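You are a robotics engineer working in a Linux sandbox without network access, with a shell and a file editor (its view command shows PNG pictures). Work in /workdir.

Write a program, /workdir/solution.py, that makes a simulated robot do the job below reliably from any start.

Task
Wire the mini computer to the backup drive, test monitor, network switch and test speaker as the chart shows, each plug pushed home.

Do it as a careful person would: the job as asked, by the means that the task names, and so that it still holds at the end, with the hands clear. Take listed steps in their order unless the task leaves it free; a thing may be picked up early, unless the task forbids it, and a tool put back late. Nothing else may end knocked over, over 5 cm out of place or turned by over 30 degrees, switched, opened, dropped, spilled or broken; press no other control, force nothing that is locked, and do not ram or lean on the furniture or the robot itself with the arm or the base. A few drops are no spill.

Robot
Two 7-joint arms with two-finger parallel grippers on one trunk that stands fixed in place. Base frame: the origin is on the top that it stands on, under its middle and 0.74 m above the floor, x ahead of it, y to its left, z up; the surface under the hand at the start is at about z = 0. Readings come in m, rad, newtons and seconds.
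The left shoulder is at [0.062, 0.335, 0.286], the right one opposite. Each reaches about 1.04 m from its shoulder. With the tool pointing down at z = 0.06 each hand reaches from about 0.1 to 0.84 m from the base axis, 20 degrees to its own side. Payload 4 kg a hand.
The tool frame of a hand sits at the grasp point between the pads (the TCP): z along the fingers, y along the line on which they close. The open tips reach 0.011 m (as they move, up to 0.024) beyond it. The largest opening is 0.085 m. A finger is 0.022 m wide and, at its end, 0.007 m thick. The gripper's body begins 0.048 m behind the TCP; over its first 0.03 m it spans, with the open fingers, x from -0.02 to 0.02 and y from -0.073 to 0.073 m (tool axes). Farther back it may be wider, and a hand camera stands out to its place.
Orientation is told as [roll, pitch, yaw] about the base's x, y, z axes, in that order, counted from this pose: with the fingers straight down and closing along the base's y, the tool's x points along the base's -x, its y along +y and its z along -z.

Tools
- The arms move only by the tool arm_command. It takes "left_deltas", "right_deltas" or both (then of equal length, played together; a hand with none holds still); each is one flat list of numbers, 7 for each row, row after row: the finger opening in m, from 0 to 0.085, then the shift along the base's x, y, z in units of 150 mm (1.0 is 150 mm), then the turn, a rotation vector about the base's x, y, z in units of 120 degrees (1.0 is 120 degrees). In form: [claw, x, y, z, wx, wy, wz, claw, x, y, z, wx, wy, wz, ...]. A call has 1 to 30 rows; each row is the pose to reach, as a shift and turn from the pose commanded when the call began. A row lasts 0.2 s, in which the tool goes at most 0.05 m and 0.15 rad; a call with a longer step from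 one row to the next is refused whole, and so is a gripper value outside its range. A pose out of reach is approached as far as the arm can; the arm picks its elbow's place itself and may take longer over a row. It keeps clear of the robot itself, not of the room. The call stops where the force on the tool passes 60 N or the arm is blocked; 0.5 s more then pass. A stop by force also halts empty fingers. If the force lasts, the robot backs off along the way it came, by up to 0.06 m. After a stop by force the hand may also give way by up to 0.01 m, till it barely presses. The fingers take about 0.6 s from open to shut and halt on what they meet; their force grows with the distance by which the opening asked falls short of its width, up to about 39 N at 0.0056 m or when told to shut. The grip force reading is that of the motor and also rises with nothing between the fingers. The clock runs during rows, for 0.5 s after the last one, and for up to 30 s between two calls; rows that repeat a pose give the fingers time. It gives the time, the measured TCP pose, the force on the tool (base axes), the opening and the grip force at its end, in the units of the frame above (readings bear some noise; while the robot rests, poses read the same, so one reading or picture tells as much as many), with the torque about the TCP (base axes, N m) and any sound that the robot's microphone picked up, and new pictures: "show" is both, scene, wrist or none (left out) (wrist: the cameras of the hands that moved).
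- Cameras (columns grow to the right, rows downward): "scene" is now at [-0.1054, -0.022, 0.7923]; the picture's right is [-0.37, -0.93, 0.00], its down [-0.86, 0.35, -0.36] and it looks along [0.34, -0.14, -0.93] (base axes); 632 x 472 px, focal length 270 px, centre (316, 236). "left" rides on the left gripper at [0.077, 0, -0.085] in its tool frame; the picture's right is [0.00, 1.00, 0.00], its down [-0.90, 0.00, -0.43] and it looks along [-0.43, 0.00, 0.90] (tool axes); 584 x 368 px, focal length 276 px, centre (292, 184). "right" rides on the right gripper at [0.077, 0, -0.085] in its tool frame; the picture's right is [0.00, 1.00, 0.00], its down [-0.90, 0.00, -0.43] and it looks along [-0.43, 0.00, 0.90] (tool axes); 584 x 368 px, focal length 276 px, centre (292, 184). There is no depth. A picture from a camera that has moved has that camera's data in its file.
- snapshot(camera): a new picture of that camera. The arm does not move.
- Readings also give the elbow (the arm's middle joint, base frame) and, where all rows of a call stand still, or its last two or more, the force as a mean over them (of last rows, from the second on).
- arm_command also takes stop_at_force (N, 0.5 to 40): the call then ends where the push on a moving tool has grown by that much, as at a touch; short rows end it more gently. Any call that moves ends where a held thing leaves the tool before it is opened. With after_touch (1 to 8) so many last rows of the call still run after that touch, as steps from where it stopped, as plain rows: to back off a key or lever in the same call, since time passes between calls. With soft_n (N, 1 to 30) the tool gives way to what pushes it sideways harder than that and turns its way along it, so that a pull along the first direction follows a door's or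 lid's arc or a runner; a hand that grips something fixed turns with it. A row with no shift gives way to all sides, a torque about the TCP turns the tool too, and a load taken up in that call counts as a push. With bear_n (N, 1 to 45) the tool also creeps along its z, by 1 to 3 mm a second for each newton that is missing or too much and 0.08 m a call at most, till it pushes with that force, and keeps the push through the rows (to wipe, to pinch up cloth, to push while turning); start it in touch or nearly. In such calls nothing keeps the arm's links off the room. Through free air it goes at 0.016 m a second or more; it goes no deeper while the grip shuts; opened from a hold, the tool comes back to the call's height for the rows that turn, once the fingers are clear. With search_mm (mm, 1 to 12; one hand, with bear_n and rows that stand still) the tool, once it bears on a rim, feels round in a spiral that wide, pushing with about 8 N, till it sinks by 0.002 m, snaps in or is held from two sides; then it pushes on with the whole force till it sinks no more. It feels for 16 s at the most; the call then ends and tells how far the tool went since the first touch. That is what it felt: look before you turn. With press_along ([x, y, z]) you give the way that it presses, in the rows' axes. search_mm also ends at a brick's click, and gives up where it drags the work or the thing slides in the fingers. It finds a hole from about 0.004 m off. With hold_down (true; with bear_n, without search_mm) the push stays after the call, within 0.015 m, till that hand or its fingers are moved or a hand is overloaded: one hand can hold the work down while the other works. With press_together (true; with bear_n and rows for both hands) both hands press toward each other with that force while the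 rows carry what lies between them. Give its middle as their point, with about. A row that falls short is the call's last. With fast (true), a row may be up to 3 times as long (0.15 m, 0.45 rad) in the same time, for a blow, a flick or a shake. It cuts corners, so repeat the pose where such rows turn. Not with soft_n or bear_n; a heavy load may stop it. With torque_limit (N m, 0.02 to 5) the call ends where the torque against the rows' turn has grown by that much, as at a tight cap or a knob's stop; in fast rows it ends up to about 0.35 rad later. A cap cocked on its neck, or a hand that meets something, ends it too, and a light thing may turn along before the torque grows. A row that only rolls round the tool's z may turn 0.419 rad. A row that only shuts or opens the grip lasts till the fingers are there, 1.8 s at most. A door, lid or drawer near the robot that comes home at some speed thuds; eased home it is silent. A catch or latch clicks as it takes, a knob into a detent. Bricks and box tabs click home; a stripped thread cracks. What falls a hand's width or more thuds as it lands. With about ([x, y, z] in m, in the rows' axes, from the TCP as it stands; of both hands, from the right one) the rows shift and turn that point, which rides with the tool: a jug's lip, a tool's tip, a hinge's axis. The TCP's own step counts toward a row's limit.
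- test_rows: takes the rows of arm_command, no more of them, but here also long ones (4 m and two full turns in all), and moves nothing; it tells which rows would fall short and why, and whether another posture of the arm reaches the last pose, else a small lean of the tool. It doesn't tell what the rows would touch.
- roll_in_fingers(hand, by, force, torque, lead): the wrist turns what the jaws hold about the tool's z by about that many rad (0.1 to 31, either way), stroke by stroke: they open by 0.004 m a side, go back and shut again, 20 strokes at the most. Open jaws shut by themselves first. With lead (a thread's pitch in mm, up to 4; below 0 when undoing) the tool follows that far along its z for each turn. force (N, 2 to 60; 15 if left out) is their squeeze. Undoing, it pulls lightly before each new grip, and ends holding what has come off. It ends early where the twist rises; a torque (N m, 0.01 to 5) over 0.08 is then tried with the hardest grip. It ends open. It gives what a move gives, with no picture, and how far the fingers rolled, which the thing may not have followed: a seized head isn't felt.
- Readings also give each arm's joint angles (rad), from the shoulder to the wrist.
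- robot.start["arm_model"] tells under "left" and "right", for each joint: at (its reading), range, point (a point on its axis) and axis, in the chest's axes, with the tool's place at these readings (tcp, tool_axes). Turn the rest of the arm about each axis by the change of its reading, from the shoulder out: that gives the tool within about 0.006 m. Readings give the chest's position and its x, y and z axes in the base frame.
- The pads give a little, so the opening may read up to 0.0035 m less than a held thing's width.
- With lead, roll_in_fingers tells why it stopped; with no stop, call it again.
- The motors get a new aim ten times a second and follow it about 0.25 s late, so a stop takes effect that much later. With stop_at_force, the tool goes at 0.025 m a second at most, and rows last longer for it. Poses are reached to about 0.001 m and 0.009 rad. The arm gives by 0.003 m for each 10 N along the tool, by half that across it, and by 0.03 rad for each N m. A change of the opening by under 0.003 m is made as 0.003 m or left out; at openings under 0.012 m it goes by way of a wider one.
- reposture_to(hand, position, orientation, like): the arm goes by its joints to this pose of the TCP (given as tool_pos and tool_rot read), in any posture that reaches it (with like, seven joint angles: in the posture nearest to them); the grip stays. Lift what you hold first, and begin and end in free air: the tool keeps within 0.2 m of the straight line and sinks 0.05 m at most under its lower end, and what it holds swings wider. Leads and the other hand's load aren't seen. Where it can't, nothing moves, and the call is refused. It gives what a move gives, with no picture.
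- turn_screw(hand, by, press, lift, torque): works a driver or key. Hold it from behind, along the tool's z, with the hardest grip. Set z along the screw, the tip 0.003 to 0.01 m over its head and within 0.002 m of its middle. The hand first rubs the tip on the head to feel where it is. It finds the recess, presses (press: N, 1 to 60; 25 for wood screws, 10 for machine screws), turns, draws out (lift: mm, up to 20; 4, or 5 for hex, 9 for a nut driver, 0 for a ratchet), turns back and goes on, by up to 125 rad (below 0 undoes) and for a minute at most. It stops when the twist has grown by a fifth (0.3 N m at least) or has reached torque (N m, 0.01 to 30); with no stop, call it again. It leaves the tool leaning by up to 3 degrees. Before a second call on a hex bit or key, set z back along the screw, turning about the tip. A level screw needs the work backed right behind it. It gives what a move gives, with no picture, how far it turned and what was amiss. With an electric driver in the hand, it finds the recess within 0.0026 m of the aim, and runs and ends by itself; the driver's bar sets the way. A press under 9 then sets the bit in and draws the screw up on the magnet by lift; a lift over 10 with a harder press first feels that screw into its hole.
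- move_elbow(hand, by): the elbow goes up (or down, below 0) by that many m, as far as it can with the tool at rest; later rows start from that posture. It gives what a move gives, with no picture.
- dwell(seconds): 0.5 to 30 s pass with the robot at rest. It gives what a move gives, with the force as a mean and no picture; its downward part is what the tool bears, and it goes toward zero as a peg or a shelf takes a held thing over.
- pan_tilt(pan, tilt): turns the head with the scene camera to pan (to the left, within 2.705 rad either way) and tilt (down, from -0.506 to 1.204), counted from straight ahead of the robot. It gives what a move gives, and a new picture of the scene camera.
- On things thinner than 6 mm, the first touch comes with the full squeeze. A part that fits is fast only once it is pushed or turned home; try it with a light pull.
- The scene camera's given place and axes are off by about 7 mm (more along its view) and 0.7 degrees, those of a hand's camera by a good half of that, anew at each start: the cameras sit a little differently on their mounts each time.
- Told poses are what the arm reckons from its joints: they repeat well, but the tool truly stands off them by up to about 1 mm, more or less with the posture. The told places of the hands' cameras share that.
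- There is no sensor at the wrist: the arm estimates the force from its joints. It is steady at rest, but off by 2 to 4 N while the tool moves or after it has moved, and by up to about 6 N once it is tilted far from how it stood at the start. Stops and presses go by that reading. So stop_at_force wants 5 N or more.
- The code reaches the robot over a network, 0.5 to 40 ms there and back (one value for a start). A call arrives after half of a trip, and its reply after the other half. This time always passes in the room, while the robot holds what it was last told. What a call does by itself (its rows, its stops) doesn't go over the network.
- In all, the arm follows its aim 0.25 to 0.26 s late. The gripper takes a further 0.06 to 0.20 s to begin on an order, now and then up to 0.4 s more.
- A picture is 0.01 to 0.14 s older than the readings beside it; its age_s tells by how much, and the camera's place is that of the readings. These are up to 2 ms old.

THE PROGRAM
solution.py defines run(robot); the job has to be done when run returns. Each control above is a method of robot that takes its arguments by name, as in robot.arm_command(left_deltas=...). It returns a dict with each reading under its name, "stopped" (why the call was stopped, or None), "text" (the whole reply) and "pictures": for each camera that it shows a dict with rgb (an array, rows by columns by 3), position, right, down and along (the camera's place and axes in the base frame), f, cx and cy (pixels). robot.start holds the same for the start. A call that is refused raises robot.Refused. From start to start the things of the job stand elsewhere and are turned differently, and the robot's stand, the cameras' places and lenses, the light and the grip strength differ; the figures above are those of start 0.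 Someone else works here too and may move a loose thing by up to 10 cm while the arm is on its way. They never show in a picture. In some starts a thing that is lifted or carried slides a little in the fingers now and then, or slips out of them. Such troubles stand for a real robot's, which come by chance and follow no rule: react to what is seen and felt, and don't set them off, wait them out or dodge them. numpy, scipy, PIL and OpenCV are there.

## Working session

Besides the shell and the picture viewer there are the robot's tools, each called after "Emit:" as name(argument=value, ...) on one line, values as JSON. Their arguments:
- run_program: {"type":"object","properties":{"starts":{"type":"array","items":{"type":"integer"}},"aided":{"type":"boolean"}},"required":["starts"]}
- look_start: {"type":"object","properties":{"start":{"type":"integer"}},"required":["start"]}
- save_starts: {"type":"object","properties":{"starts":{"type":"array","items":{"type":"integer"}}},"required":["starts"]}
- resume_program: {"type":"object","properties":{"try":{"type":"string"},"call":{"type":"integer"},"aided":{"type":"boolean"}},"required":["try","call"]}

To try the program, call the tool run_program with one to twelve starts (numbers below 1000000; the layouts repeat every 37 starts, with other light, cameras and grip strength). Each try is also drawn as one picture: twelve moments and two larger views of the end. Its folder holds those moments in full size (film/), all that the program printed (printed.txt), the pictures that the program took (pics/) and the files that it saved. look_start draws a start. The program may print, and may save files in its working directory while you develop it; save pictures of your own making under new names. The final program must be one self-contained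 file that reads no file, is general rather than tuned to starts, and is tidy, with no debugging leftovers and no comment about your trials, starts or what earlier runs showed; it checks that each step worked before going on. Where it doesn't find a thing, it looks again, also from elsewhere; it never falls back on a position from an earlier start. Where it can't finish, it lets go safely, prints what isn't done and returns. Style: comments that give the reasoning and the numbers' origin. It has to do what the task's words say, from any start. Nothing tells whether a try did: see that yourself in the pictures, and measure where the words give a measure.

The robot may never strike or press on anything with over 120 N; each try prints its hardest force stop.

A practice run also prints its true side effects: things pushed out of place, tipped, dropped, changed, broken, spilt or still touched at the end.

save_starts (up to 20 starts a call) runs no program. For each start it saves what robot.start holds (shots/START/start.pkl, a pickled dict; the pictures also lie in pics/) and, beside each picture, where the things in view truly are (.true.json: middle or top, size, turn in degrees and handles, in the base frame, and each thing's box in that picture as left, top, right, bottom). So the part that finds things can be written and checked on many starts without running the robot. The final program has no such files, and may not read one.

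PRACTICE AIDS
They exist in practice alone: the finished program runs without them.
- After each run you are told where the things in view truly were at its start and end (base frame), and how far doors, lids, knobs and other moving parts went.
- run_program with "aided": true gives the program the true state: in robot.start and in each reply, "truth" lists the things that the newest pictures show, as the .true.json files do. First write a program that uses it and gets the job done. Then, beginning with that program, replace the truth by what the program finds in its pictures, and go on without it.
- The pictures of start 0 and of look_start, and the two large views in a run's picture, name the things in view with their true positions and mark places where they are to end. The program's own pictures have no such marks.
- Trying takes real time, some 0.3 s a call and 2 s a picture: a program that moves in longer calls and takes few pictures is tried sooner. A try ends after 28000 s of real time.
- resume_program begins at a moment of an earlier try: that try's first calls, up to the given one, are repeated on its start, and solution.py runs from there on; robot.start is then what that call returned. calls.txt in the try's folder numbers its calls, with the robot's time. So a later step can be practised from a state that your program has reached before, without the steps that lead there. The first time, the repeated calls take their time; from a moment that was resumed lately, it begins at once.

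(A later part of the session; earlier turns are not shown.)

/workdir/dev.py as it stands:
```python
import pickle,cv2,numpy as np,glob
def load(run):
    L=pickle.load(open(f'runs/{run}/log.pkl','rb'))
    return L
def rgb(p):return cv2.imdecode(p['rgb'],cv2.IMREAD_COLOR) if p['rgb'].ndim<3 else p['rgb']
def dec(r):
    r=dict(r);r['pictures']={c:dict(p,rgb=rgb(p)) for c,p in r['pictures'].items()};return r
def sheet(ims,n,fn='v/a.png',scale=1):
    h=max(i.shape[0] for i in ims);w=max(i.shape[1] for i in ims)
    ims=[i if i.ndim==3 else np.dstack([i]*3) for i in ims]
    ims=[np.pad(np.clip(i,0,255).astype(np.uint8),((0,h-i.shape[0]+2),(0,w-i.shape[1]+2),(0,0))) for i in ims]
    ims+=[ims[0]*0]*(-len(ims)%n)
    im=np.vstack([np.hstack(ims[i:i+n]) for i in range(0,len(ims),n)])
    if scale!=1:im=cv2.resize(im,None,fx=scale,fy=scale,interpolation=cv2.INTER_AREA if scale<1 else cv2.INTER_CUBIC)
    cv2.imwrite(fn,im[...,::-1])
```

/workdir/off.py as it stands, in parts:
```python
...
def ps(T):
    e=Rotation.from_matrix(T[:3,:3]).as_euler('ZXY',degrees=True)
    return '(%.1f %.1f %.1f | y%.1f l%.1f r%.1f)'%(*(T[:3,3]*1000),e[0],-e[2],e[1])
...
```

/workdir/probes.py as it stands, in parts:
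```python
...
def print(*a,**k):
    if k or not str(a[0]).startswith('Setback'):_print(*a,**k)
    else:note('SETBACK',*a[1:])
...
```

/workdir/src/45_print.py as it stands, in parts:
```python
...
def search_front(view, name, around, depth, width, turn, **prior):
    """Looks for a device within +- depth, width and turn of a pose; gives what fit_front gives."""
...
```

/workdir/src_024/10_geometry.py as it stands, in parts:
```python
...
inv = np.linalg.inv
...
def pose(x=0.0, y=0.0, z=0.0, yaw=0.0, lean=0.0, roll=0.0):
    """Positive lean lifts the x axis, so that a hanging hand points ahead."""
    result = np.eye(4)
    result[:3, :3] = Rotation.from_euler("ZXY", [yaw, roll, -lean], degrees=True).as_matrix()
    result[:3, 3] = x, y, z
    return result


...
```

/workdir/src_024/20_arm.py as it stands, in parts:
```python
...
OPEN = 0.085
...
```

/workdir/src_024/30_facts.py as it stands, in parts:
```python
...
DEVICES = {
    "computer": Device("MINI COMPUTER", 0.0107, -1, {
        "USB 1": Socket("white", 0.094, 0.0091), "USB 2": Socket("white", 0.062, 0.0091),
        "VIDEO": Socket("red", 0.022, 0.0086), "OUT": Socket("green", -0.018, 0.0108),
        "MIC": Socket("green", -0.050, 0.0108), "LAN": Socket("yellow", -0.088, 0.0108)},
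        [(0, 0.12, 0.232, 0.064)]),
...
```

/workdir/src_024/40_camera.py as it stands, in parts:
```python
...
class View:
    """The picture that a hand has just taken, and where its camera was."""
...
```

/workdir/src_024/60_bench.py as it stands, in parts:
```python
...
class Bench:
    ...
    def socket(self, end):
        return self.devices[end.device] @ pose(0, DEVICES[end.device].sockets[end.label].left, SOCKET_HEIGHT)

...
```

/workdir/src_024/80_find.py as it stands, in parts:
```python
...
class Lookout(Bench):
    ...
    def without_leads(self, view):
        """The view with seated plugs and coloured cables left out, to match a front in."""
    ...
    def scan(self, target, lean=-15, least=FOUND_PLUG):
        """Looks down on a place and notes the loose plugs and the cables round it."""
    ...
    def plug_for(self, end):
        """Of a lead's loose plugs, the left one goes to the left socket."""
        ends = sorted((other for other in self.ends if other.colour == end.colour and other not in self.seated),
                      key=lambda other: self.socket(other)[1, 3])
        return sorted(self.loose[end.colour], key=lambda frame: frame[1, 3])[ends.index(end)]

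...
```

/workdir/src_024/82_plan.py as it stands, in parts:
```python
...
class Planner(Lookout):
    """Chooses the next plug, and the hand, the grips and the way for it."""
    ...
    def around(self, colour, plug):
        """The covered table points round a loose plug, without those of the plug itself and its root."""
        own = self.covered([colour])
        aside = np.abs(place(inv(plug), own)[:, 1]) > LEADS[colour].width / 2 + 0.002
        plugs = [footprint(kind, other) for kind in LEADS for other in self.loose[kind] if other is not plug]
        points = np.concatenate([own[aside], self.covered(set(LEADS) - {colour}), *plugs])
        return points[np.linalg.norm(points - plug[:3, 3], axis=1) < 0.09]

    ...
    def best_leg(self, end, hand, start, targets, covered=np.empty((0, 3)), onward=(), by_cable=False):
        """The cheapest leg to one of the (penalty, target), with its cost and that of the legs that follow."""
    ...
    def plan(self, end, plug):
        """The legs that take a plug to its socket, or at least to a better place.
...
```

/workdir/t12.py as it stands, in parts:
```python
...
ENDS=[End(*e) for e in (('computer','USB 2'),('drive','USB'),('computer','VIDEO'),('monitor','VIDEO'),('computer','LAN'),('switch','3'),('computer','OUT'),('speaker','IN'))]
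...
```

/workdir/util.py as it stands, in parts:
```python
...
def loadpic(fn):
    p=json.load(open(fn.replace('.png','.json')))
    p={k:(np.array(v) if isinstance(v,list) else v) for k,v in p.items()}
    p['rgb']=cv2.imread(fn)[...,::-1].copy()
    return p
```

```bash
cd /workdir; echo ------; cat harness.py; echo ------; cat probes.py; echo ------; cat t28.py; echo ------; cat t27.py | head -60; echo -----; cat util.py | head -60; sed -n 318,368p solution.py; sed -n 715,786p solution.py
```

```text
------

# ======================================================= dev harness (not in the final program)
import pickle as _pickle, time as _time, traceback as _tb
_OUT=open('out.txt','w');_LOG=[]
np.set_printoptions(precision=4,suppress=True,linewidth=220)
def note(*a):print(*a,file=_OUT,flush=True)
def _ps(T):
    e=Rotation.from_matrix(T[:3,:3]).as_euler('ZXY',degrees=True)
    return '(%.1f %.1f %.1f | y%.1f l%.1f r%.1f)'%(*(T[:3,3]*1000),e[0],-e[2],e[1])
class _Rec:
    def __init__(s,robot):
        s._r=robot;s.start=robot.start;s.Refused=robot.Refused;s.n=0;s._keep('start',{},robot.start)
    def _keep(s,name,kw,rep):
        r={k:v for k,v in rep.items() if k!='pictures'}
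        r['pictures']={c:dict(p,rgb=cv2.imencode('.png',np.ascontiguousarray(p['rgb']))[1]) for c,p in (rep.get('pictures') or {}).items()}
        _LOG.append((s.n,name,kw,r))
    def __getattr__(s,name):
        f=getattr(s._r,name)
        def g(**kw):
            s.n+=1
            try:rep=f(**kw)
            except s.Refused as e:
                note('#%d'%s.n,name,'REFUSED',e);raise
            s._keep(name,kw,rep)
            side=kw.get('hand') or ('left' if 'left_deltas' in kw else 'right')
            known=('stops so far','time_s','left_','right_','chest','head','truth','left joints','right joints')
            extra=[l[:260] for l in rep['text'].split('\n') if l and not l.startswith(known)]
            if side+'_tool_pos' in rep:
                T=np.eye(4);T[:3,:3]=Rotation.from_euler('xyz',rep[side+'_tool_rot']).as_matrix();T[:3,3]=rep[side+'_tool_pos']
                note('#%d'%s.n,name[:3],side[0],'t%.0f'%rep['time_s'],_ps(T),'F',np.round(rep[side+'_ft_force'],1),'o%.1f'%(rep[side+'_opening']*1000),'q',np.round(rep[side+'_joint angles'],1),'ey%.2f'%rep[side+'_elbow'][1],'PIC' if rep.get('pictures') else '',*extra)
            else:note('#%d'%s.n,name,*extra)
            return rep
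        return g
_run=run
def run(robot):
    global REC
    REC=_Rec(robot);t=_time.process_time()
    try:_run(REC)
    except Exception:
        note(_tb.format_exc());print(_tb.format_exc()[-400:])
    finally:
        note('cpu %.0f'%(_time.process_time()-t))
        _pickle.dump(_LOG,open('log.pkl','wb'))
------
# ======================================================= dev probes (not in the final program)
def _tag(cls,name,fn):
    f=getattr(cls,name)
    def g(self,*a,**k):
        n=len(_LOG);r=f(self,*a,**k);fn(self,r,n,*a,**k);return r
    setattr(cls,name,g)
def _cal(self,r,n,hand):
    for e in _LOG[n:]:
        if e[3]['pictures']:e[3]['tag']='cal'
def _truth(colour,T):
    "true plug nearest to T, in T's frame"
    P=[pose(*t['centre'],yaw=t['yaw']+90,lean=t.get('tilt',90)-90)@pose(.015-LEADS[colour].tip/2) for t in _LOG[-1][3].get('truth',[]) if t['name']==colour+' plug' and 'yaw' in t]
    return 'true '+_ps(inv(T)@min(P,key=lambda p:distance(p,T))) if P else ''
def _tdev(name,T):
    return ['true '+_ps(inv(T)@pose(*t['centre'][:2],yaw=t['yaw']+90)@pose(-.06)) for t in _LOG[-1][3].get('truth',[]) if name in t['name'] and 'yaw' in t]
def _s(T):return '(%.0f %.0f y%.0f)'%(*(T[:2,3]*1000),heading(T))
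def _press(s,r,n,hand,held,so,tip,aim):
    out=[];F0=None
    for e in _LOG[n:]:
        h=Hand.__new__(Hand);h.side=hand.side;h._read(e[3])
        if F0 is None:F0=h.force;continue
        p=(inv(so)@h.at@held)[:3,3]*1000;F=(h.force-F0)@so[:3,:3]
        out.append('%.1f:%.0f'%(p[0],-F[0]))
    note('PRESS',np.array(aim)*1000,'SNAP' if r[1]=='home' else 'NO '+r[1],'peak',max(int(o.split(':')[1]) for o in out),p.round(1),F.round(0),' '.join(out))
_tag(Bench,'calibrate',_cal)
_tag(Lookout,'scan',lambda s,r,n,*a,**k:(_LOG[-1][3].update(tag='scan',devices=dict(s.devices),seated=[tuple(e) for e in s.seated]),note('SCAN',{c[0]:[_s(f) for f in v] for c,v in s.loose.items()})))
_tag(Lookout,'survey',lambda s,r,n,name:(_LOG[-1][3].update(tag='survey',device=name,frame=s.devices[name],seated=[tuple(e) for e in s.seated]),note('SURVEY',name,_ps(s.devices[name]),*_tdev(name,s.devices[name]))))
_tag(Lookout,'gap',lambda s,r,n,view,end:note('GAP',tuple(end),'%.2f'%(r*1000),_truth(end.colour,s.socket(end))))
_tag(Planner,'plan',lambda s,r,n,end,plug:note('PLAN',tuple(end),r[0].grip.hand.side,*[(tuple(l.grip)[2:],_s(l.start),_ps(l.target),l.detour) for l in r],'cpu %.0f'%_time.process_time()))
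_tag(Wiring,'grasp',lambda s,r,n,grip,*a:(_LOG[-1][3].update(tag='grip',held=r,colour=grip.colour),note('HELD',_ps(grip.tool@r),_truth(grip.colour,grip.hand.at@r))))
def _carry(s,r,n,leg,held):
    for e in _LOG[n:]:
        if e[3]['pictures']:e[3].update(tag='carried',held=held,colour=leg.grip.colour)
    if on_socket(leg.target):note('CARRIED',_truth(leg.grip.colour,leg.grip.hand.at@held))
_tag(Wiring,'carry',_carry)
_tag(Wiring,'press',_press)
_fh=slide_in_fingers
def slide_in_fingers(*a):
    r=_fh(*a);note('SHIFT %.1f PITCH %.1f'%(r[0]*1000,r[1]));return r
_tag(Lookout,'read_chart',lambda s,r,n:(_LOG[-1][3].update(tag='chart'),note('CHART',[e.label for e in s.ends])))
_tag(Lookout,'find_devices',lambda s,r,n,names:note('DEV',{n:_s(f) for n,f in s.devices.items()}))
_print=print
def print(*a,**k):
    if k or not str(a[0]).startswith('Setback'):_print(*a,**k)
    else:note('SETBACK',*a[1:])
_tag(Planner,'shift',lambda s,r,n,end,plug:note('MOVE',tuple(end),'%.1f'%r[0],*([r[1].grip.hand.side,tuple(r[1].grip)[2:],_s(plug),_s(r[1].target)] if r[1] else [])))
------
from off import *
import re,sys
R=collections.defaultdict(list)
for run in sorted(os.path.basename(p) for p in glob.glob('runs/02[0-9]_*')):
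    L=load(run);byn={n:r for n,name,kw,r in L};n=0
    for l in open(f'runs/{run}/out.txt'):
        if l[0]=='#':n=int(l.split()[0][1:])
        m=re.match(r"GAP \('(\w+)', '([\w ]+)'\) ([-\d.]+)",l)
        if m:
            e=End(m[1],m[2]);r=byn[n];D=tdev(r,e.device)
            if D is None:continue
            S=D@pose(0,DEVICES[e.device].sockets[e.label].left,SOCKET_HEIGHT)
            P=min(tplugs(r,e.colour),key=lambda p:distance(p,S),default=None)
            if P is None:continue
            R[e].append((float(m[3]),-(inv(S)@P)[0,3]*1000,run))
for e,v in R.items():
    g=np.array([x[:2] for x in v]);print(tuple(e),len(g),'meas pct',np.percentile(g[:,0],[0,10,50,90,100]),'true',np.percentile(g[:,1],[0,10,50,90,100]).round(1),[(x[2][2:],x[0],round(x[1],1)) for x in v if x[0]>.6 or x[1]>1.3][:6])
------
from off import *
import sys,time
src=open('src/45_print.py').read();src=src[src.index('def read_choice'):src.index('# -------------------------------------------------------------- the devices')]
LOG=[]
exec(src.replace("    return ending if","    LOG.append((stem+ending,match,best,second))\n    return ending if"))
def one(run):
    L=[(n,r) for n,name,kw,r in load(run) if r['pictures']]
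    c=[r for n,r in L if r.get('tag')=='chart'] or [r for n,r in L if n==29]
    v=View(FH(c[0]));s=run
    for T in (('USB ','12'),('',['OUT','MIC']),('SWITCH: ','1234')):
        LOG.clear();e=read_choice(v,*T);s+=' | %s x%d %.2f %.2f %.2f'%(e,len(LOG),*LOG[-1][1:])
    # a picture without the chart, and a word that is not on it
    LOG.clear();e=read_choice(View(FH(L[5][1])),'',['OUT','MIC']);s+=' || %s %.2f'%(e,max(x[1] for x in LOG))
    LOG.clear();e=read_choice(v,'USB ','14');s+=' %s %.2f'%(e,max(x[1] for x in LOG))
    return s
if __name__=='__main__':
    import multiprocessing as mp
    for s in mp.Pool(2).map(one,sorted(os.path.basename(p) for p in glob.glob('runs/02[023]_*'))):print(s)
-----
import cv2,numpy as np,pickle,json
def proj(p,P):
    P=np.asarray(P,float)-np.asarray(p['position'])
    z=P@np.asarray(p['along'])
    return np.stack([p['cx']+p['f']*(P@np.asarray(p['right']))/z,p['cy']+p['f']*(P@np.asarray(p['down']))/z],-1)
def ortho(p,o,u,v,w,h,res,img=None):
    a,b=np.meshgrid(np.arange(int(w/res))*res,np.arange(int(h/res))*res)
    P=np.asarray(o)+a[...,None]*np.asarray(u)+b[...,None]*np.asarray(v)
    q=proj(p,P).astype(np.float32)-0.5
    return cv2.remap(p['rgb'] if img is None else img,q[...,0],q[...,1],cv2.INTER_CUBIC)
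def loadpic(fn):
    p=json.load(open(fn.replace('.png','.json')))
    p={k:(np.array(v) if isinstance(v,list) else v) for k,v in p.items()}
    p['rgb']=cv2.imread(fn)[...,::-1].copy()
    return p


class View:
    """The picture that a hand has just taken, and where its camera was."""

    def __init__(self, hand):
        picture = hand.reply["pictures"][hand.side]
        self.tool = hand.at
        if hand.mount is None:
            self.camera = np.eye(4)
            self.camera[:3] = np.c_[picture["right"], picture["down"], picture["along"], picture["position"]]
        else:
            self.camera = self.tool @ hand.mount
        # A pixel's middle lies half a pixel beyond its index.
        self.lens = np.array([[picture["f"], 0, picture["cx"] - 0.5],
                              [0, picture["f"], picture["cy"] - 0.5], [0, 0, 1]])
        self.rgb = np.asarray(picture["rgb"], np.float32)
        self.grey = self.rgb.mean(2)
        self.free = np.ones_like(self.grey)     # 0 where the hand hides the scene
        half = hand.opening / 2
        tip = FINGERTIP - 0.013 * (hand.opening / OPEN) ** 2.7    # the fingers shorten as they open
        pad = [(0.011, half, tip), (0.011, half + 0.008, tip), (0.011, half, tip - 0.04),
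               (0.011, half + 0.013, tip - 0.02), (0.011, half + 0.013, tip - 0.04)]
        inner_link = [(0.0195, half + y, tip - 0.041) for y in (0.002, 0.013)] + [
            (0.0195, y, -0.078) for y in (0.006, 0.022)]
        outer_link = [(0.0135, half + 0.002, tip - 0.036), (0.007, half + 0.036, tip - 0.047),
                      (0.007, 0.067 + half / 6, -0.075), (0.007, 0.02, -0.078)]
        for part, side in itertools.product((pad, inner_link, outer_link), (1, -1)):
            self.hide(place(self.tool, np.r_[part, np.multiply(part, [-1, 1, 1])] * [1, side, 1]))

    def hide(self, corners):
        """Marks what lies behind the convex solid with these corners, with a pixel to spare."""
        outline = cv2.convexHull(np.round(self.pixels(corners)).astype(np.int32))
        cv2.fillConvexPoly(self.free, outline, 0)
        cv2.polylines(self.free, [outline], True, 0, 2)

    def pixels(self, points):
        seen = place(inv(self.camera), points) @ self.lens.T
        return seen[..., :2] / np.maximum(seen[..., 2:], 0.005)

    def flatten(self, image, frame, corner, right, down, shape):
        """A plane seen square on: its first pixel and its pixel steps are given in a frame."""
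        plane = (inv(self.camera) @ frame)[:3] @ np.c_[[*right, 0], [*down, 0], [*corner, 1]]
        return cv2.warpPerspective(image, self.lens @ plane, (shape[1], shape[0]),
                                   flags=cv2.INTER_LINEAR | cv2.WARP_INVERSE_MAP)


def sample(image, pixels):
    flat = pixels.astype(np.float32).reshape(-1, pixels.shape[-2], 2)
    return cv2.remap(image, flat, None, cv2.INTER_LINEAR).reshape(pixels.shape[:-1] + image.shape[2:])

    rear = along_edge(tint, -BODY + 0.0006, -1, beside) + 0.03 * (colour == "white")
    match = np.cbrt(along_edge(-tint, 0, 1, middle) * np.clip(glint + 0.015, 0, 0.1) * rear)
    if match.max() < 0.03:      # a plug gives 0.055 or more
        raise Setback("the plug does not show between the fingers")
    match /= 1 + (leans[:, None] / 45) ** 2 + (shifts / 0.025) ** 2     # small slides are the likelier
    # Seen from far behind, shift and pitch look much alike, so the shift is that of a level plug.
    return shifts[match[leans == 0].argmax()], leans[match.max(1).argmax()]


# ----------------------------------------------------- moving about the bench
SAFE_HEIGHT = 0.27   # the monitor is 0.2 high, and a change of posture may sink by 0.05
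TOUCH = 14           # N: low moves stop at this, well above the 6 N by which the reading may err
# With a wall to its left, the left arm waits high enough for the right one to work under it.
PARKED = {"left": pose(0.48, 0.28, 0.62, lean=45) @ pose(yaw=35) @ DOWN,
          "right": pose(0.12, -0.85, 0.42, yaw=-45) @ DOWN}


@functools.lru_cache(None)
def robot_around(side):
    """Points along the middle of what a working hand must keep off: the bases, the head's post, the parked arm."""
    other = "right" if side == "left" else "left"
    shoulder, elbows, wrist = arm_points(other, PARKED[other])
    lines = [((x, y, 0), (x, y, top)) for x, y, top in ((0.06, 0.33, 0.29), (0.06, -0.33, 0.29), (-0.02, 0, 0.8))]
    lines += itertools.pairwise([shoulder, elbows[len(elbows) // 2], wrist, PARKED[other][:3, 3]])
    return spatial.KDTree(np.concatenate([np.linspace(a, b, 30) for a, b in lines]))


def way_down(hand, tool):
    """From safe height, nearer to the arm's own side where it reaches well, down to a pose."""
    top = at_height(tool, max(SAFE_HEIGHT, tool[2, 3]))
    top[:2, 3] += 0.3 * ([0.32, 0.15 * MIRROR[hand.side]] - top[:2, 3])
    return [top, at_height(tool, max(0.16, tool[2, 3])), tool]


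def cheapest(options, cost):
    """The (cost, option) with the least sum of its own penalty and cost(option); infinite if none will do."""
    best = np.inf, None
    for penalty, option in sorted(options, key=first):
        if penalty >= best[0]:
            break
        total = penalty + cost(option)
        if total < best[0]:
            best = total, option
    return best


class Bench:
    """The two hands, of which one works while the other stands aside, and the devices found."""

    def __init__(self, robot):
        self.robot = robot
        self.hands = [Hand(robot, side) for side in MIRROR]
        self.devices = {}       # their poses by name
        self.seated = set()     # the ends whose plugs are in their sockets
        self.home = set()       # those of them that are pushed home
        self.parked = set()

    def socket(self, end):
        return self.devices[end.device] @ pose(0, DEVICES[end.device].sockets[end.label].left, SOCKET_HEIGHT)

    def solids(self):
        """What stands in a hand's way, as a frame on the table with front, back, width and top."""
        for name, frame in self.devices.items():
            for solid in DEVICES[name].boxes:
                yield frame, *solid
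        for end in self.home:
            yield at_height(self.socket(end), 0), -BODY - 0.012, 0, LEADS[end.colour].width, SOCKET_HEIGHT + 0.007

    def in_solid(self, points, margin):
        for frame, front, back, width, top in self.solids():
            x, y, z = place(inv(frame), points).T
            if np.any((x > front - margin) & (x < back) & (np.abs(y) < width / 2 + margin) & (z < top + margin)):
```

```bash
cd /workdir; sed -n 100,200p solution.py; cat runs/025_start23/pics/466_left.json; cat runs/025_start23/pics/471_right.json; cat build.py; cat ed.py; nproc
```

```text
    fit = optimize.minimize(cost, simplex[0], method="Nelder-Mead",
                            options={"initial_simplex": simplex, "xatol": tolerance, "fatol": 1e-3})
    return fit.x, fit.fun


# -------------------------------------------------------------------- arms
# Link lengths, shoulder and joint ranges as robot.start["arm_model"] gives them.
UPPER_ARM, FOREARM, WRIST_TO_TCP = 0.421, 0.3143, 0.3095
SHOULDER = np.array([0.06, 0.33, 0.286])
JOINT_RANGE = np.array([3.05, 2.2, 3.05, np.inf, 3.05, 2.04, 3.05])
WRIST_REACH = 0.248, 0.725     # from the shoulder: elbow folded, elbow straight
SWIVELS = np.radians(np.arange(-70, 71, 5))
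MIRROR = {"left": 1, "right": -1}
OPEN = 0.085
FINGERTIP = 0.024              # how far the nearly shut fingers reach beyond the TCP


def spare_reach(side, tools):
    """How far the wrist is inside the shell that it can reach, for a tool pose or an array of them."""
    wrists = tools[..., :3, 3] - WRIST_TO_TCP * tools[..., :3, 2]
    reach = np.linalg.norm(wrists - SHOULDER * [1, MIRROR[side], 1], axis=-1)
    return np.minimum(reach - WRIST_REACH[0], WRIST_REACH[1] - reach)


def arm_points(side, tool):
    """The shoulder, the elbow at each swivel round the line from there to the wrist, and the wrist."""
    shoulder = SHOULDER * [1, MIRROR[side], 1]
    wrist = tool[:3, 3] - WRIST_TO_TCP * tool[:3, 2]
    reach = np.linalg.norm(wrist - shoulder)
    axis = (wrist - shoulder) / reach
    sideways = np.array([-axis[1], axis[0], 0]) / np.hypot(*axis[:2])
    outward = np.outer(np.cos(SWIVELS), np.cross(axis, sideways)) + np.outer(np.sin(SWIVELS), sideways)
    along = min((UPPER_ARM ** 2 - FOREARM ** 2 + reach ** 2) / (2 * reach), UPPER_ARM)
    return shoulder, shoulder + along * axis + np.sqrt(UPPER_ARM ** 2 - along ** 2) * outward, wrist


def postures(side, tool):
    """Joint angles that reach a tool pose, and a cost for each set of them.

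    There are four sets for each swivel: shoulder and wrist each bent this way or that.
    """
    mirror = MIRROR[side]
    shoulder, elbow, wrist = arm_points(side, tool)
    upper, fore = (elbow - shoulder) / UPPER_ARM, (wrist - elbow) / FOREARM
    hinge = np.cross(upper, fore)
    hinge /= np.linalg.norm(hinge, axis=1)[:, None]

    def link(direction):
        return Rotation.from_matrix(np.stack([np.cross(hinge, direction), hinge, direction], axis=2))

    def both_ways(angles):
        return angles, angles * [1, -1, 1] - np.pi * np.sign(angles) * [1, 0, 1]

    flange = Rotation.from_matrix(tool[:3, :3] * [-1, -1, 1])
    shoulders = both_ways(link(upper).as_euler("ZYZ"))
    wrists = both_ways((link(fore).inv() * flange).as_euler("ZYZ"))
    bend = np.arccos((upper * fore).sum(1))
    joints = np.vstack([np.c_[s, bend, w] for s in shoulders for w in wrists])
    joints *= [-mirror, 1, mirror, 1, mirror, 1, mirror]
    margin = (JOINT_RANGE - np.abs(joints)).min(1)
    # Best is an upright elbow, an untwisted arm, and room to every limit.
    cost = np.tile(4 * SWIVELS ** 2, 4) + 0.05 * (joints[:, 2] ** 2 + joints[:, 4] ** 2)
    cost += 20 * np.clip(0.45 - margin, 0, None) ** 2 + 2 * np.exp(-spare_reach(side, tool) / 0.012)
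    # A wall may stand close by on the left: the elbow keeps to its shoulder's line or the hand's.
    by_wall = np.tile(elbow[:, 1] > max(SHOULDER[1] + 0.03, tool[1, 3] + 0.05), 4)
    allowed = (margin > 0.1) & ~by_wall
    return joints[allowed], cost[allowed]


def route(hand, stops):
    """The cost of going straight from stop to stop, and the posture to begin in.

    The last joint cannot turn through the back of its range, so the first
    posture decides whether the rest of the way can be gone.
    """
    way = through(stops, 0.05, 0.25)
    if spare_reach(hand.side, np.array(way)).min() < 0:
        return np.inf, hand.joints
    later, total = postures(hand.side, way[-1])
    for tool in way[-2::-1]:
        joints, cost = postures(hand.side, tool)
        jump = np.abs(joints[:, None] - later[None]).max(2)
        cost += (total + np.where(jump < 0.8, 2 * jump ** 2, np.inf)).min(1, initial=np.inf)
        later, total = joints[cost < np.inf], cost[cost < np.inf]
    total = total / len(way) + 0.03 * np.abs(later - hand.joints).max(1)
    # Bending the wrist the other way would swing the hand too wide.
    return min(((cost, joints) for cost, joints in zip(total, later) if joints[5] > 0),
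               key=first, default=(np.inf, hand.joints))


def hull(opening):
    """Points on the outside of a hand, in its tool frame."""
    half = opening / 2
    sections = [  # from z, to z, least x, most x, half width
        (FINGERTIP, -0.01, -0.011, 0.011, half + 0.009),
        (-0.01, -0.02, -0.0135, 0.0135, half + 0.02),
        (-0.02, -0.078, -0.02, 0.02, 0.06 + half / 3),
        (-0.081, -0.3, -0.056, 0.056, 0.056),       # the base and the wrist, as felt against an edge
        (-0.07, -0.11, 0.05, 0.1, 0.045)]           # the camera
    return np.array([point for z0, z1, x0, x1, y in sections for point in itertools.product(
        (x0, x1), np.linspace(-y, y, 5), np.linspace(z0, z1, int((z0 - z1) / 0.012) + 2))])
{"position": [0.2861, -0.2616, 0.2566], "right": [-0.0024, 0.966, -0.2583], "down": [0.9834, 0.0491, 0.1746], "along": [0.1814, -0.2536, -0.9502], "f": 275.7, "cx": 292.0, "cy": 184.0, "age_s": 0.049}{"position": [0.2548, -0.3556, 0.1699], "right": [-0.3014, 0.9535, -0.0008], "down": [0.8618, 0.2728, 0.4276], "along": [0.408, 0.1282, -0.904], "f": 275.7, "cx": 292.0, "cy": 184.0, "age_s": 0.038}import sys,glob
parts=sys.argv[1:]
open('solution.py','w').write(''.join(open(p).read() for p in parts))
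def sub(fn,a,b):
    fn=fn if fn.endswith('.py') and '/' in fn or fn in('probes.py','harness.py') else __import__('glob').glob('src/%s*'%fn)[0]
    s=open(fn).read();assert s.count(a)==1,(fn,a,s.count(a));open(fn,'w').write(s.replace(a,b))
2
```

```bash
cd /workdir; cat off.py; cat t12.py | head -40; sed -n 546,578p solution.py; sed -n 940,1000p solution.py
```

```text
import glob,os
for f in sorted(glob.glob('/workdir/src/[1-8]*.py')):exec(compile(open(f).read(),f,'exec'))
from dev import *
np.set_printoptions(precision=3,suppress=True,linewidth=200)
class FH(Hand):
    def __init__(s,rep,side=None,mount=None):
        rep=dec(rep);s.side=side or list(rep['pictures'])[0];s._read(rep);s.mount=mount
def ps(T):
    e=Rotation.from_matrix(T[:3,:3]).as_euler('ZXY',degrees=True)
    return '(%.1f %.1f %.1f | y%.1f l%.1f r%.1f)'%(*(T[:3,3]*1000),e[0],-e[2],e[1])
def views(run):
    "list of (n,tag,View,reply) with calibrated mounts"
    L=[(n,r,FH(r)) for n,name,kw,r in load(run)[1:] if r['pictures']];M={}
    for side in('left','right'):
        V=[View(h) for n,r,h in L if h.side==side and (r.get('tag') in('cal','plugs','chart') if run<'008' else r.get('tag')=='cal')]
        M[side]=fit_mount(V) if V else None
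        if V and M[side] is None:print('no mount',run,side)
    for n,r,h in L:h.mount=M[h.side]
    return [(n,r.get('tag'),View(h),r) for n,r,h in L]
def old(run):
    L=pickle.load(open(f'runs/{run}/log.pkl','rb'))
    M=pickle.load(open('m0.pkl','rb'))
    return [(i,t,View(FH(r,s,M[s])),r) for i,(s,t,r) in enumerate(L)]
def tdev(rep,name):
    for t in rep['truth']:
        if name in t['name'] and 'yaw' in t and 'plug' not in t['name']:return pose(*t['centre'][:2],yaw=t['yaw']+90)@pose(-.06)
def tplugs(rep,col):
    return [pose(*t['centre'][:2],t['centre'][2],yaw=t['yaw']+90)@pose(.015-LEADS[col].tip/2) for t in rep['truth'] if t['name']==col+' plug']
SURV=['007_start%d'%k for k in (1,4,9,11,14,15,17,19)]
from off import *
import json,time,sys
ENDS=[End(*e) for e in (('computer','USB 2'),('drive','USB'),('computer','VIDEO'),('monitor','VIDEO'),('computer','LAN'),('switch','3'),('computer','OUT'),('speaker','IN'))]
def layout(k):
    class R:start=pickle.load(open(f'shots/{k}/start.pkl','rb'))
    T={}
    for f in glob.glob(f'shots/{k}/pics/*.true.json'):
        for t in json.load(open(f))['things']:
            if 'yaw' in t:T[t['name'],tuple(t['centre'])]=t
    rep={'truth':list(T.values())};b=Planner(R)
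    D={d:tdev(rep,d) for d in DEVICES if tdev(rep,d) is not None}
    N={'monitor':.335,'speaker':-.355,'switch':-.212,'drive':.182,'computer':0}
    x=max(f[0,3] for f in D.values());y0=np.median([f[1,3]-N[d] for d,f in D.items()])
    for d,y in N.items():D.setdefault(d,pose(x,y0+y))
    b.devices={d:pose(x,f[1,3],yaw=heading(f)*.3) for d,f in D.items()};b.ends=ENDS
    b.loose={c:tplugs(rep,c) for c in LEADS}
    return b
if __name__=='__main__':
  for k in map(int,sys.argv[1:]) if sys.argv[1:] else range(20):
    b=layout(k);s=f'{k:2d}';t0=time.time()
    for e in ENDS:
        if len(b.loose[e.colour])<b.missing(e.colour):s+=' | --';continue
        p=b.plug_for(e)
        try:
            legs=b.plan(e,p)
            s+=' | %s'%legs[0].grip.hand.side[0]+'>'.join('%d/%.0f%s'%(l.grip.lean,l.grip.back*1000,'D' if l.detour else '') for l in legs)
            r=Rotation.from_matrix(legs[-1].target[:3,:3]).as_euler('ZXY',degrees=True)[1]
            if abs(r)>1:s+='R%.0f'%r
            if len(legs)>1 or not on_socket(legs[0].target):s+='@'+ps(inv(pose(*p[:3,3]))@legs[0].target).replace(' l-0.0 r0.0','').replace('.0','')
        except Setback as x:s+=' | NONE(%.0f %.0f y%.0f)'%(*(p[:2,3]*1000),heading(p))
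        b.seated.add(e);b.home.add(e);b.loose[e.colour]=[f for f in b.loose[e.colour] if f is not p]
    print(s,' %.0fs'%(time.time()-t0),flush=True)
    values, _ = minimize(lambda v: trust * v[2] ** 2 - front_match(view, name, moved(v))[0], [1, 0.7, 1], 0.03)
    return moved(values), *front_match(view, name, moved(values))


def search_front(view, name, around, depth, width, turn, **prior):
    """Looks for a device within +- depth, width and turn of a pose; gives what fit_front gives."""
    grain = 0.001
    model = front_image(name, grain)
    model = model - blur(model, 2.5)
    model /= np.sqrt(blur(model ** 2, 4) + 0.01)
    seen = detail(view.grey, view.free, 2.5)
    seen /= np.sqrt(blur(seen ** 2, 4) + 30)
    slide = int(width / grain)
    shape = model.shape[0], model.shape[1] + 2 * slide
    found = []
    for yaw, ahead in itertools.product(np.linspace(-turn, turn, int(turn / 1.5) + 1),
                                        np.arange(-depth, depth + 1e-6, 0.002)):
        frame = around @ pose(ahead, yaw=yaw)
        strip = view.flatten(seen, frame, (0, grain * (shape[1] // 2), FRONT_TOP), (0, -grain, 0),
                             (0, 0, -grain), shape)
        scores = cv2.matchTemplate(strip, model, cv2.TM_CCORR)[0]
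        found.append((scores.max(), frame @ pose(y=grain * (slide - scores.argmax()))))
    found.sort(key=lambda item: -item[0])
    distinct = []
    for _, frame in found:
        if len(distinct) < 3 and all(distance(frame, other) > 0.006 for other in distinct):
            distinct.append(frame)
    return max((fit_front(view, name, frame, **prior) for frame in distinct), key=lambda fit: fit[1] * fit[2] ** 0.5)


# ---------------------------------------------------------------- the plugs
PIVOT = pose(-0.004)    # a held plug's front stays at its height while a cable lifts its rear or weighs it down

class Lookout(Bench):
    """Keeps track of the devices, the loose plugs and the cables."""

    def __init__(self, robot):
        super().__init__(robot)
        self.ends = []
        self.loose = {colour: [] for colour in LEADS}
        self.cover = {colour: np.zeros((2 * TABLE_REACH + 1,) * 2, bool) for colour in LEADS}   # where leads lie

    def hide_seated(self, view):
        for end in self.seated:
            view.hide(place(self.socket(end), np.r_[body_corners(end.colour), root_corners()]))

    def without_leads(self, view):
        """The view with seated plugs and coloured cables left out, to match a front in."""
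        shares = colour_maps(view)
        coloured = np.maximum.reduce([shares["red"], shares["yellow"], shares["green"]]) > 0.4
        view = copy.copy(view)
        view.free = view.free * ~ndimage.binary_dilation(coloured, iterations=2)
        self.hide_seated(view)
        return view

    def hide_devices(self, view):
        """Leaves the devices and their plugs out of a view, to find loose plugs in."""
        for name, frame in self.devices.items():
            for front, back, width, top in DEVICES[name].boxes:
                view.hide(place(frame, box((front - 0.002, back + 0.1), (-width / 2 - 0.004, width / 2 + 0.004),
                                           (0, top + 0.003))))
        self.hide_seated(view)

    def find_devices(self, names):
        """Looks along the row until these fronts are found; later rounds look from elsewhere."""
        rounds = [(0.37, 20, 0.26, (0.22, 0.0, -0.2, -0.42)), (0.33, 10, 0.3, (-0.5, -0.3, -0.1, 0.1, 0.3)),
                  (0.42, 25, 0.3, (0.35, 0.15, -0.05, -0.25, -0.45))]
        matches = dict.fromkeys(names, 0)
        for x, lean, depth, ys in rounds:
            for y in ys:
                unsure = [name for name in names if matches[name] < 0.6]
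                if not unsure:
                    return
                with contextlib.suppress(Setback):
                    view = self.without_leads(self.look_at(pose(x, y, 0.03), lean, depth))
                    for name in unsure:
                        frame, match, share = search_front(view, name, pose(x, y), 0.08, 0.2, 18)
                        if match > FOUND_FRONT and share > 0.5 and match * share > matches[name]:
                            self.devices[name], matches[name] = frame, match * share
            if all(matches.values()):
                return
        raise Setback("not found: " + ", ".join(name for name in names if not matches[name]))

    def survey(self, name):
        """Measures a device's pose from close by; looks for it anew if it is gone from there."""
        for lean in (20, 10, 25):
            view = self.look_at(self.devices[name] @ pose(-0.01, 0, 0.03), lean, 0.22)
            frame, match, share = search_front(self.without_leads(view), name, self.devices[name], 0.015, 0.02, 9)
            if match > FOUND_FRONT and share > 0.25:
                self.devices[name] = frame
                return view
            self.find_devices([name])
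        raise Setback(f"the {name}'s front cannot be made out")
```

```bash
cd /workdir; cat > t29.py <<'E'
from off import *
from util import loadpic
from t12 import ENDS
import sys
def pview(fn):
    p=loadpic(fn);side='left' if 'left' in fn else 'right'
    cam=np.eye(4);cam[:3]=np.c_[p['right'],p['down'],p['along'],p['position']]
    cam[:3,:3]=Rotation.from_matrix(cam[:3,:3]).as_matrix()
    M=np.eye(4);M[:3]=np.c_[[0,1,0],[-.9,0,-.43],[-.43,0,.9],[.077,0,-.085]];M[:3,:3]=Rotation.from_matrix(M[:3,:3]).as_matrix()
    class H:pass
    h=H();h.reply={'pictures':{side:p}};h.side=side;h.at=cam@inv(M);h.mount=None;h.opening=OPEN
    return View(h)
def state23():
    class R:start=pickle.load(open('shots/0/start.pkl','rb'))
    b=Planner(R);b.ends=ENDS;P='runs/025_start23/pics/'
    for d,f in zip(DEVICES,('670_left','674_left','679_right','684_left','688_left')):
        v=b.without_leads(pview(P+f+'.png'));c=v.camera@pose(z=.22)
        fr,m,s=search_front(v,d,pose(*c[:2,3]),.03,.05,3);b.devices[d]=fr
    b.seated=set(ENDS[:7]);b.home=set(ENDS[:7])
    return b,P
if __name__=='__main__':
    b,P=state23();print({d:ps(f) for d,f in b.devices.items()})
    for f in '443 466 488 532 554 576 619 641'.split():
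        v=pview(P+f+'_left.png');b.look_at=lambda *a:v;b.loose['green']=[]
        b.scan(pose(*(v.camera@pose(z=.27))[:2,3]));e=ENDS[7];p=b.plug_for(e)
        legs=b.plan(e,p)
        so=[((r/20)**2,b.socket(e)@pose(roll=r)) for r in (0,-15,15,-30,30,40)]
        w=[b.best_leg(e,h,p,so,b.around('green',p))[0] for h in b.hands]
        print(f,ps(p),'direct',np.round(w,1),legs[0].grip.hand.side,[(tuple(l.grip)[2:],ps(l.target)) for l in legs],flush=True)
E
time python3 t29.py
```

```text
{'computer': '(394.8 -9.0 0.0 | y0.5 l-0.0 r0.0)', 'drive': '(395.0 168.1 0.0 | y0.4 l-0.0 r0.0)', 'monitor': '(406.6 342.2 0.0 | y0.3 l-0.0 r0.0)', 'switch': '(394.6 -213.2 0.0 | y0.5 l-0.0 r0.0)', 'speaker': '(394.8 -350.3 0.0 | y0.3 l-0.0 r0.0)'}
443 (355.8 -381.2 5.5 | y0.7 l-0.0 r0.0) direct [inf inf] right [((0, 0.024, 0.0052, 0.007), '(344.8 -330.3 5.5 | y-0.0 l-0.0 r0.0)')]
466 (346.6 -325.7 5.5 | y17.9 l-0.0 r0.0) direct [inf inf] right [((-20, 0.055, 0.001, 0.007), '(266.0 -336.9 5.5 | y11.9 l-0.0 r0.0)')]
488 (345.7 -326.4 5.5 | y17.3 l-0.0 r0.0) direct [inf inf] right [((0, 0.024, 0.001, 0.007), '(344.8 -330.3 5.5 | y-0.0 l-0.0 r0.0)')]
532 (345.1 -326.6 5.5 | y16.8 l-0.0 r0.0) direct [inf inf] right [((0, 0.024, 0.001, 0.007), '(344.8 -330.3 5.5 | y-0.0 l-0.0 r0.0)')]
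554 (345.6 -326.3 5.5 | y16.7 l-0.0 r0.0) direct [inf inf] right [((0, 0.024, 0.001, 0.007), '(344.8 -330.3 5.5 | y-0.0 l-0.0 r0.0)')]
576 (346.4 -327.4 5.5 | y14.8 l-0.0 r0.0) direct [inf inf] right [((0, 0.024, 0.001, 0.007), '(344.8 -330.3 5.5 | y-0.0 l-0.0 r0.0)')]
619 (346.3 -326.4 5.5 | y15.6 l-0.0 r0.0) direct [inf inf] right [((0, 0.024, 0.001, 0.007), '(344.8 -330.3 5.5 | y-0.0 l-0.0 r0.0)')]
641 (346.0 -327.6 5.5 | y14.3 l-0.0 r0.0) direct [inf inf] right [((0, 0.024, 0.001, 0.007), '(344.8 -330.3 5.5 | y-0.0 l-0.0 r0.0)')]
real	1m29.344s
user	1m29.368s
sys	0m0.138s
```

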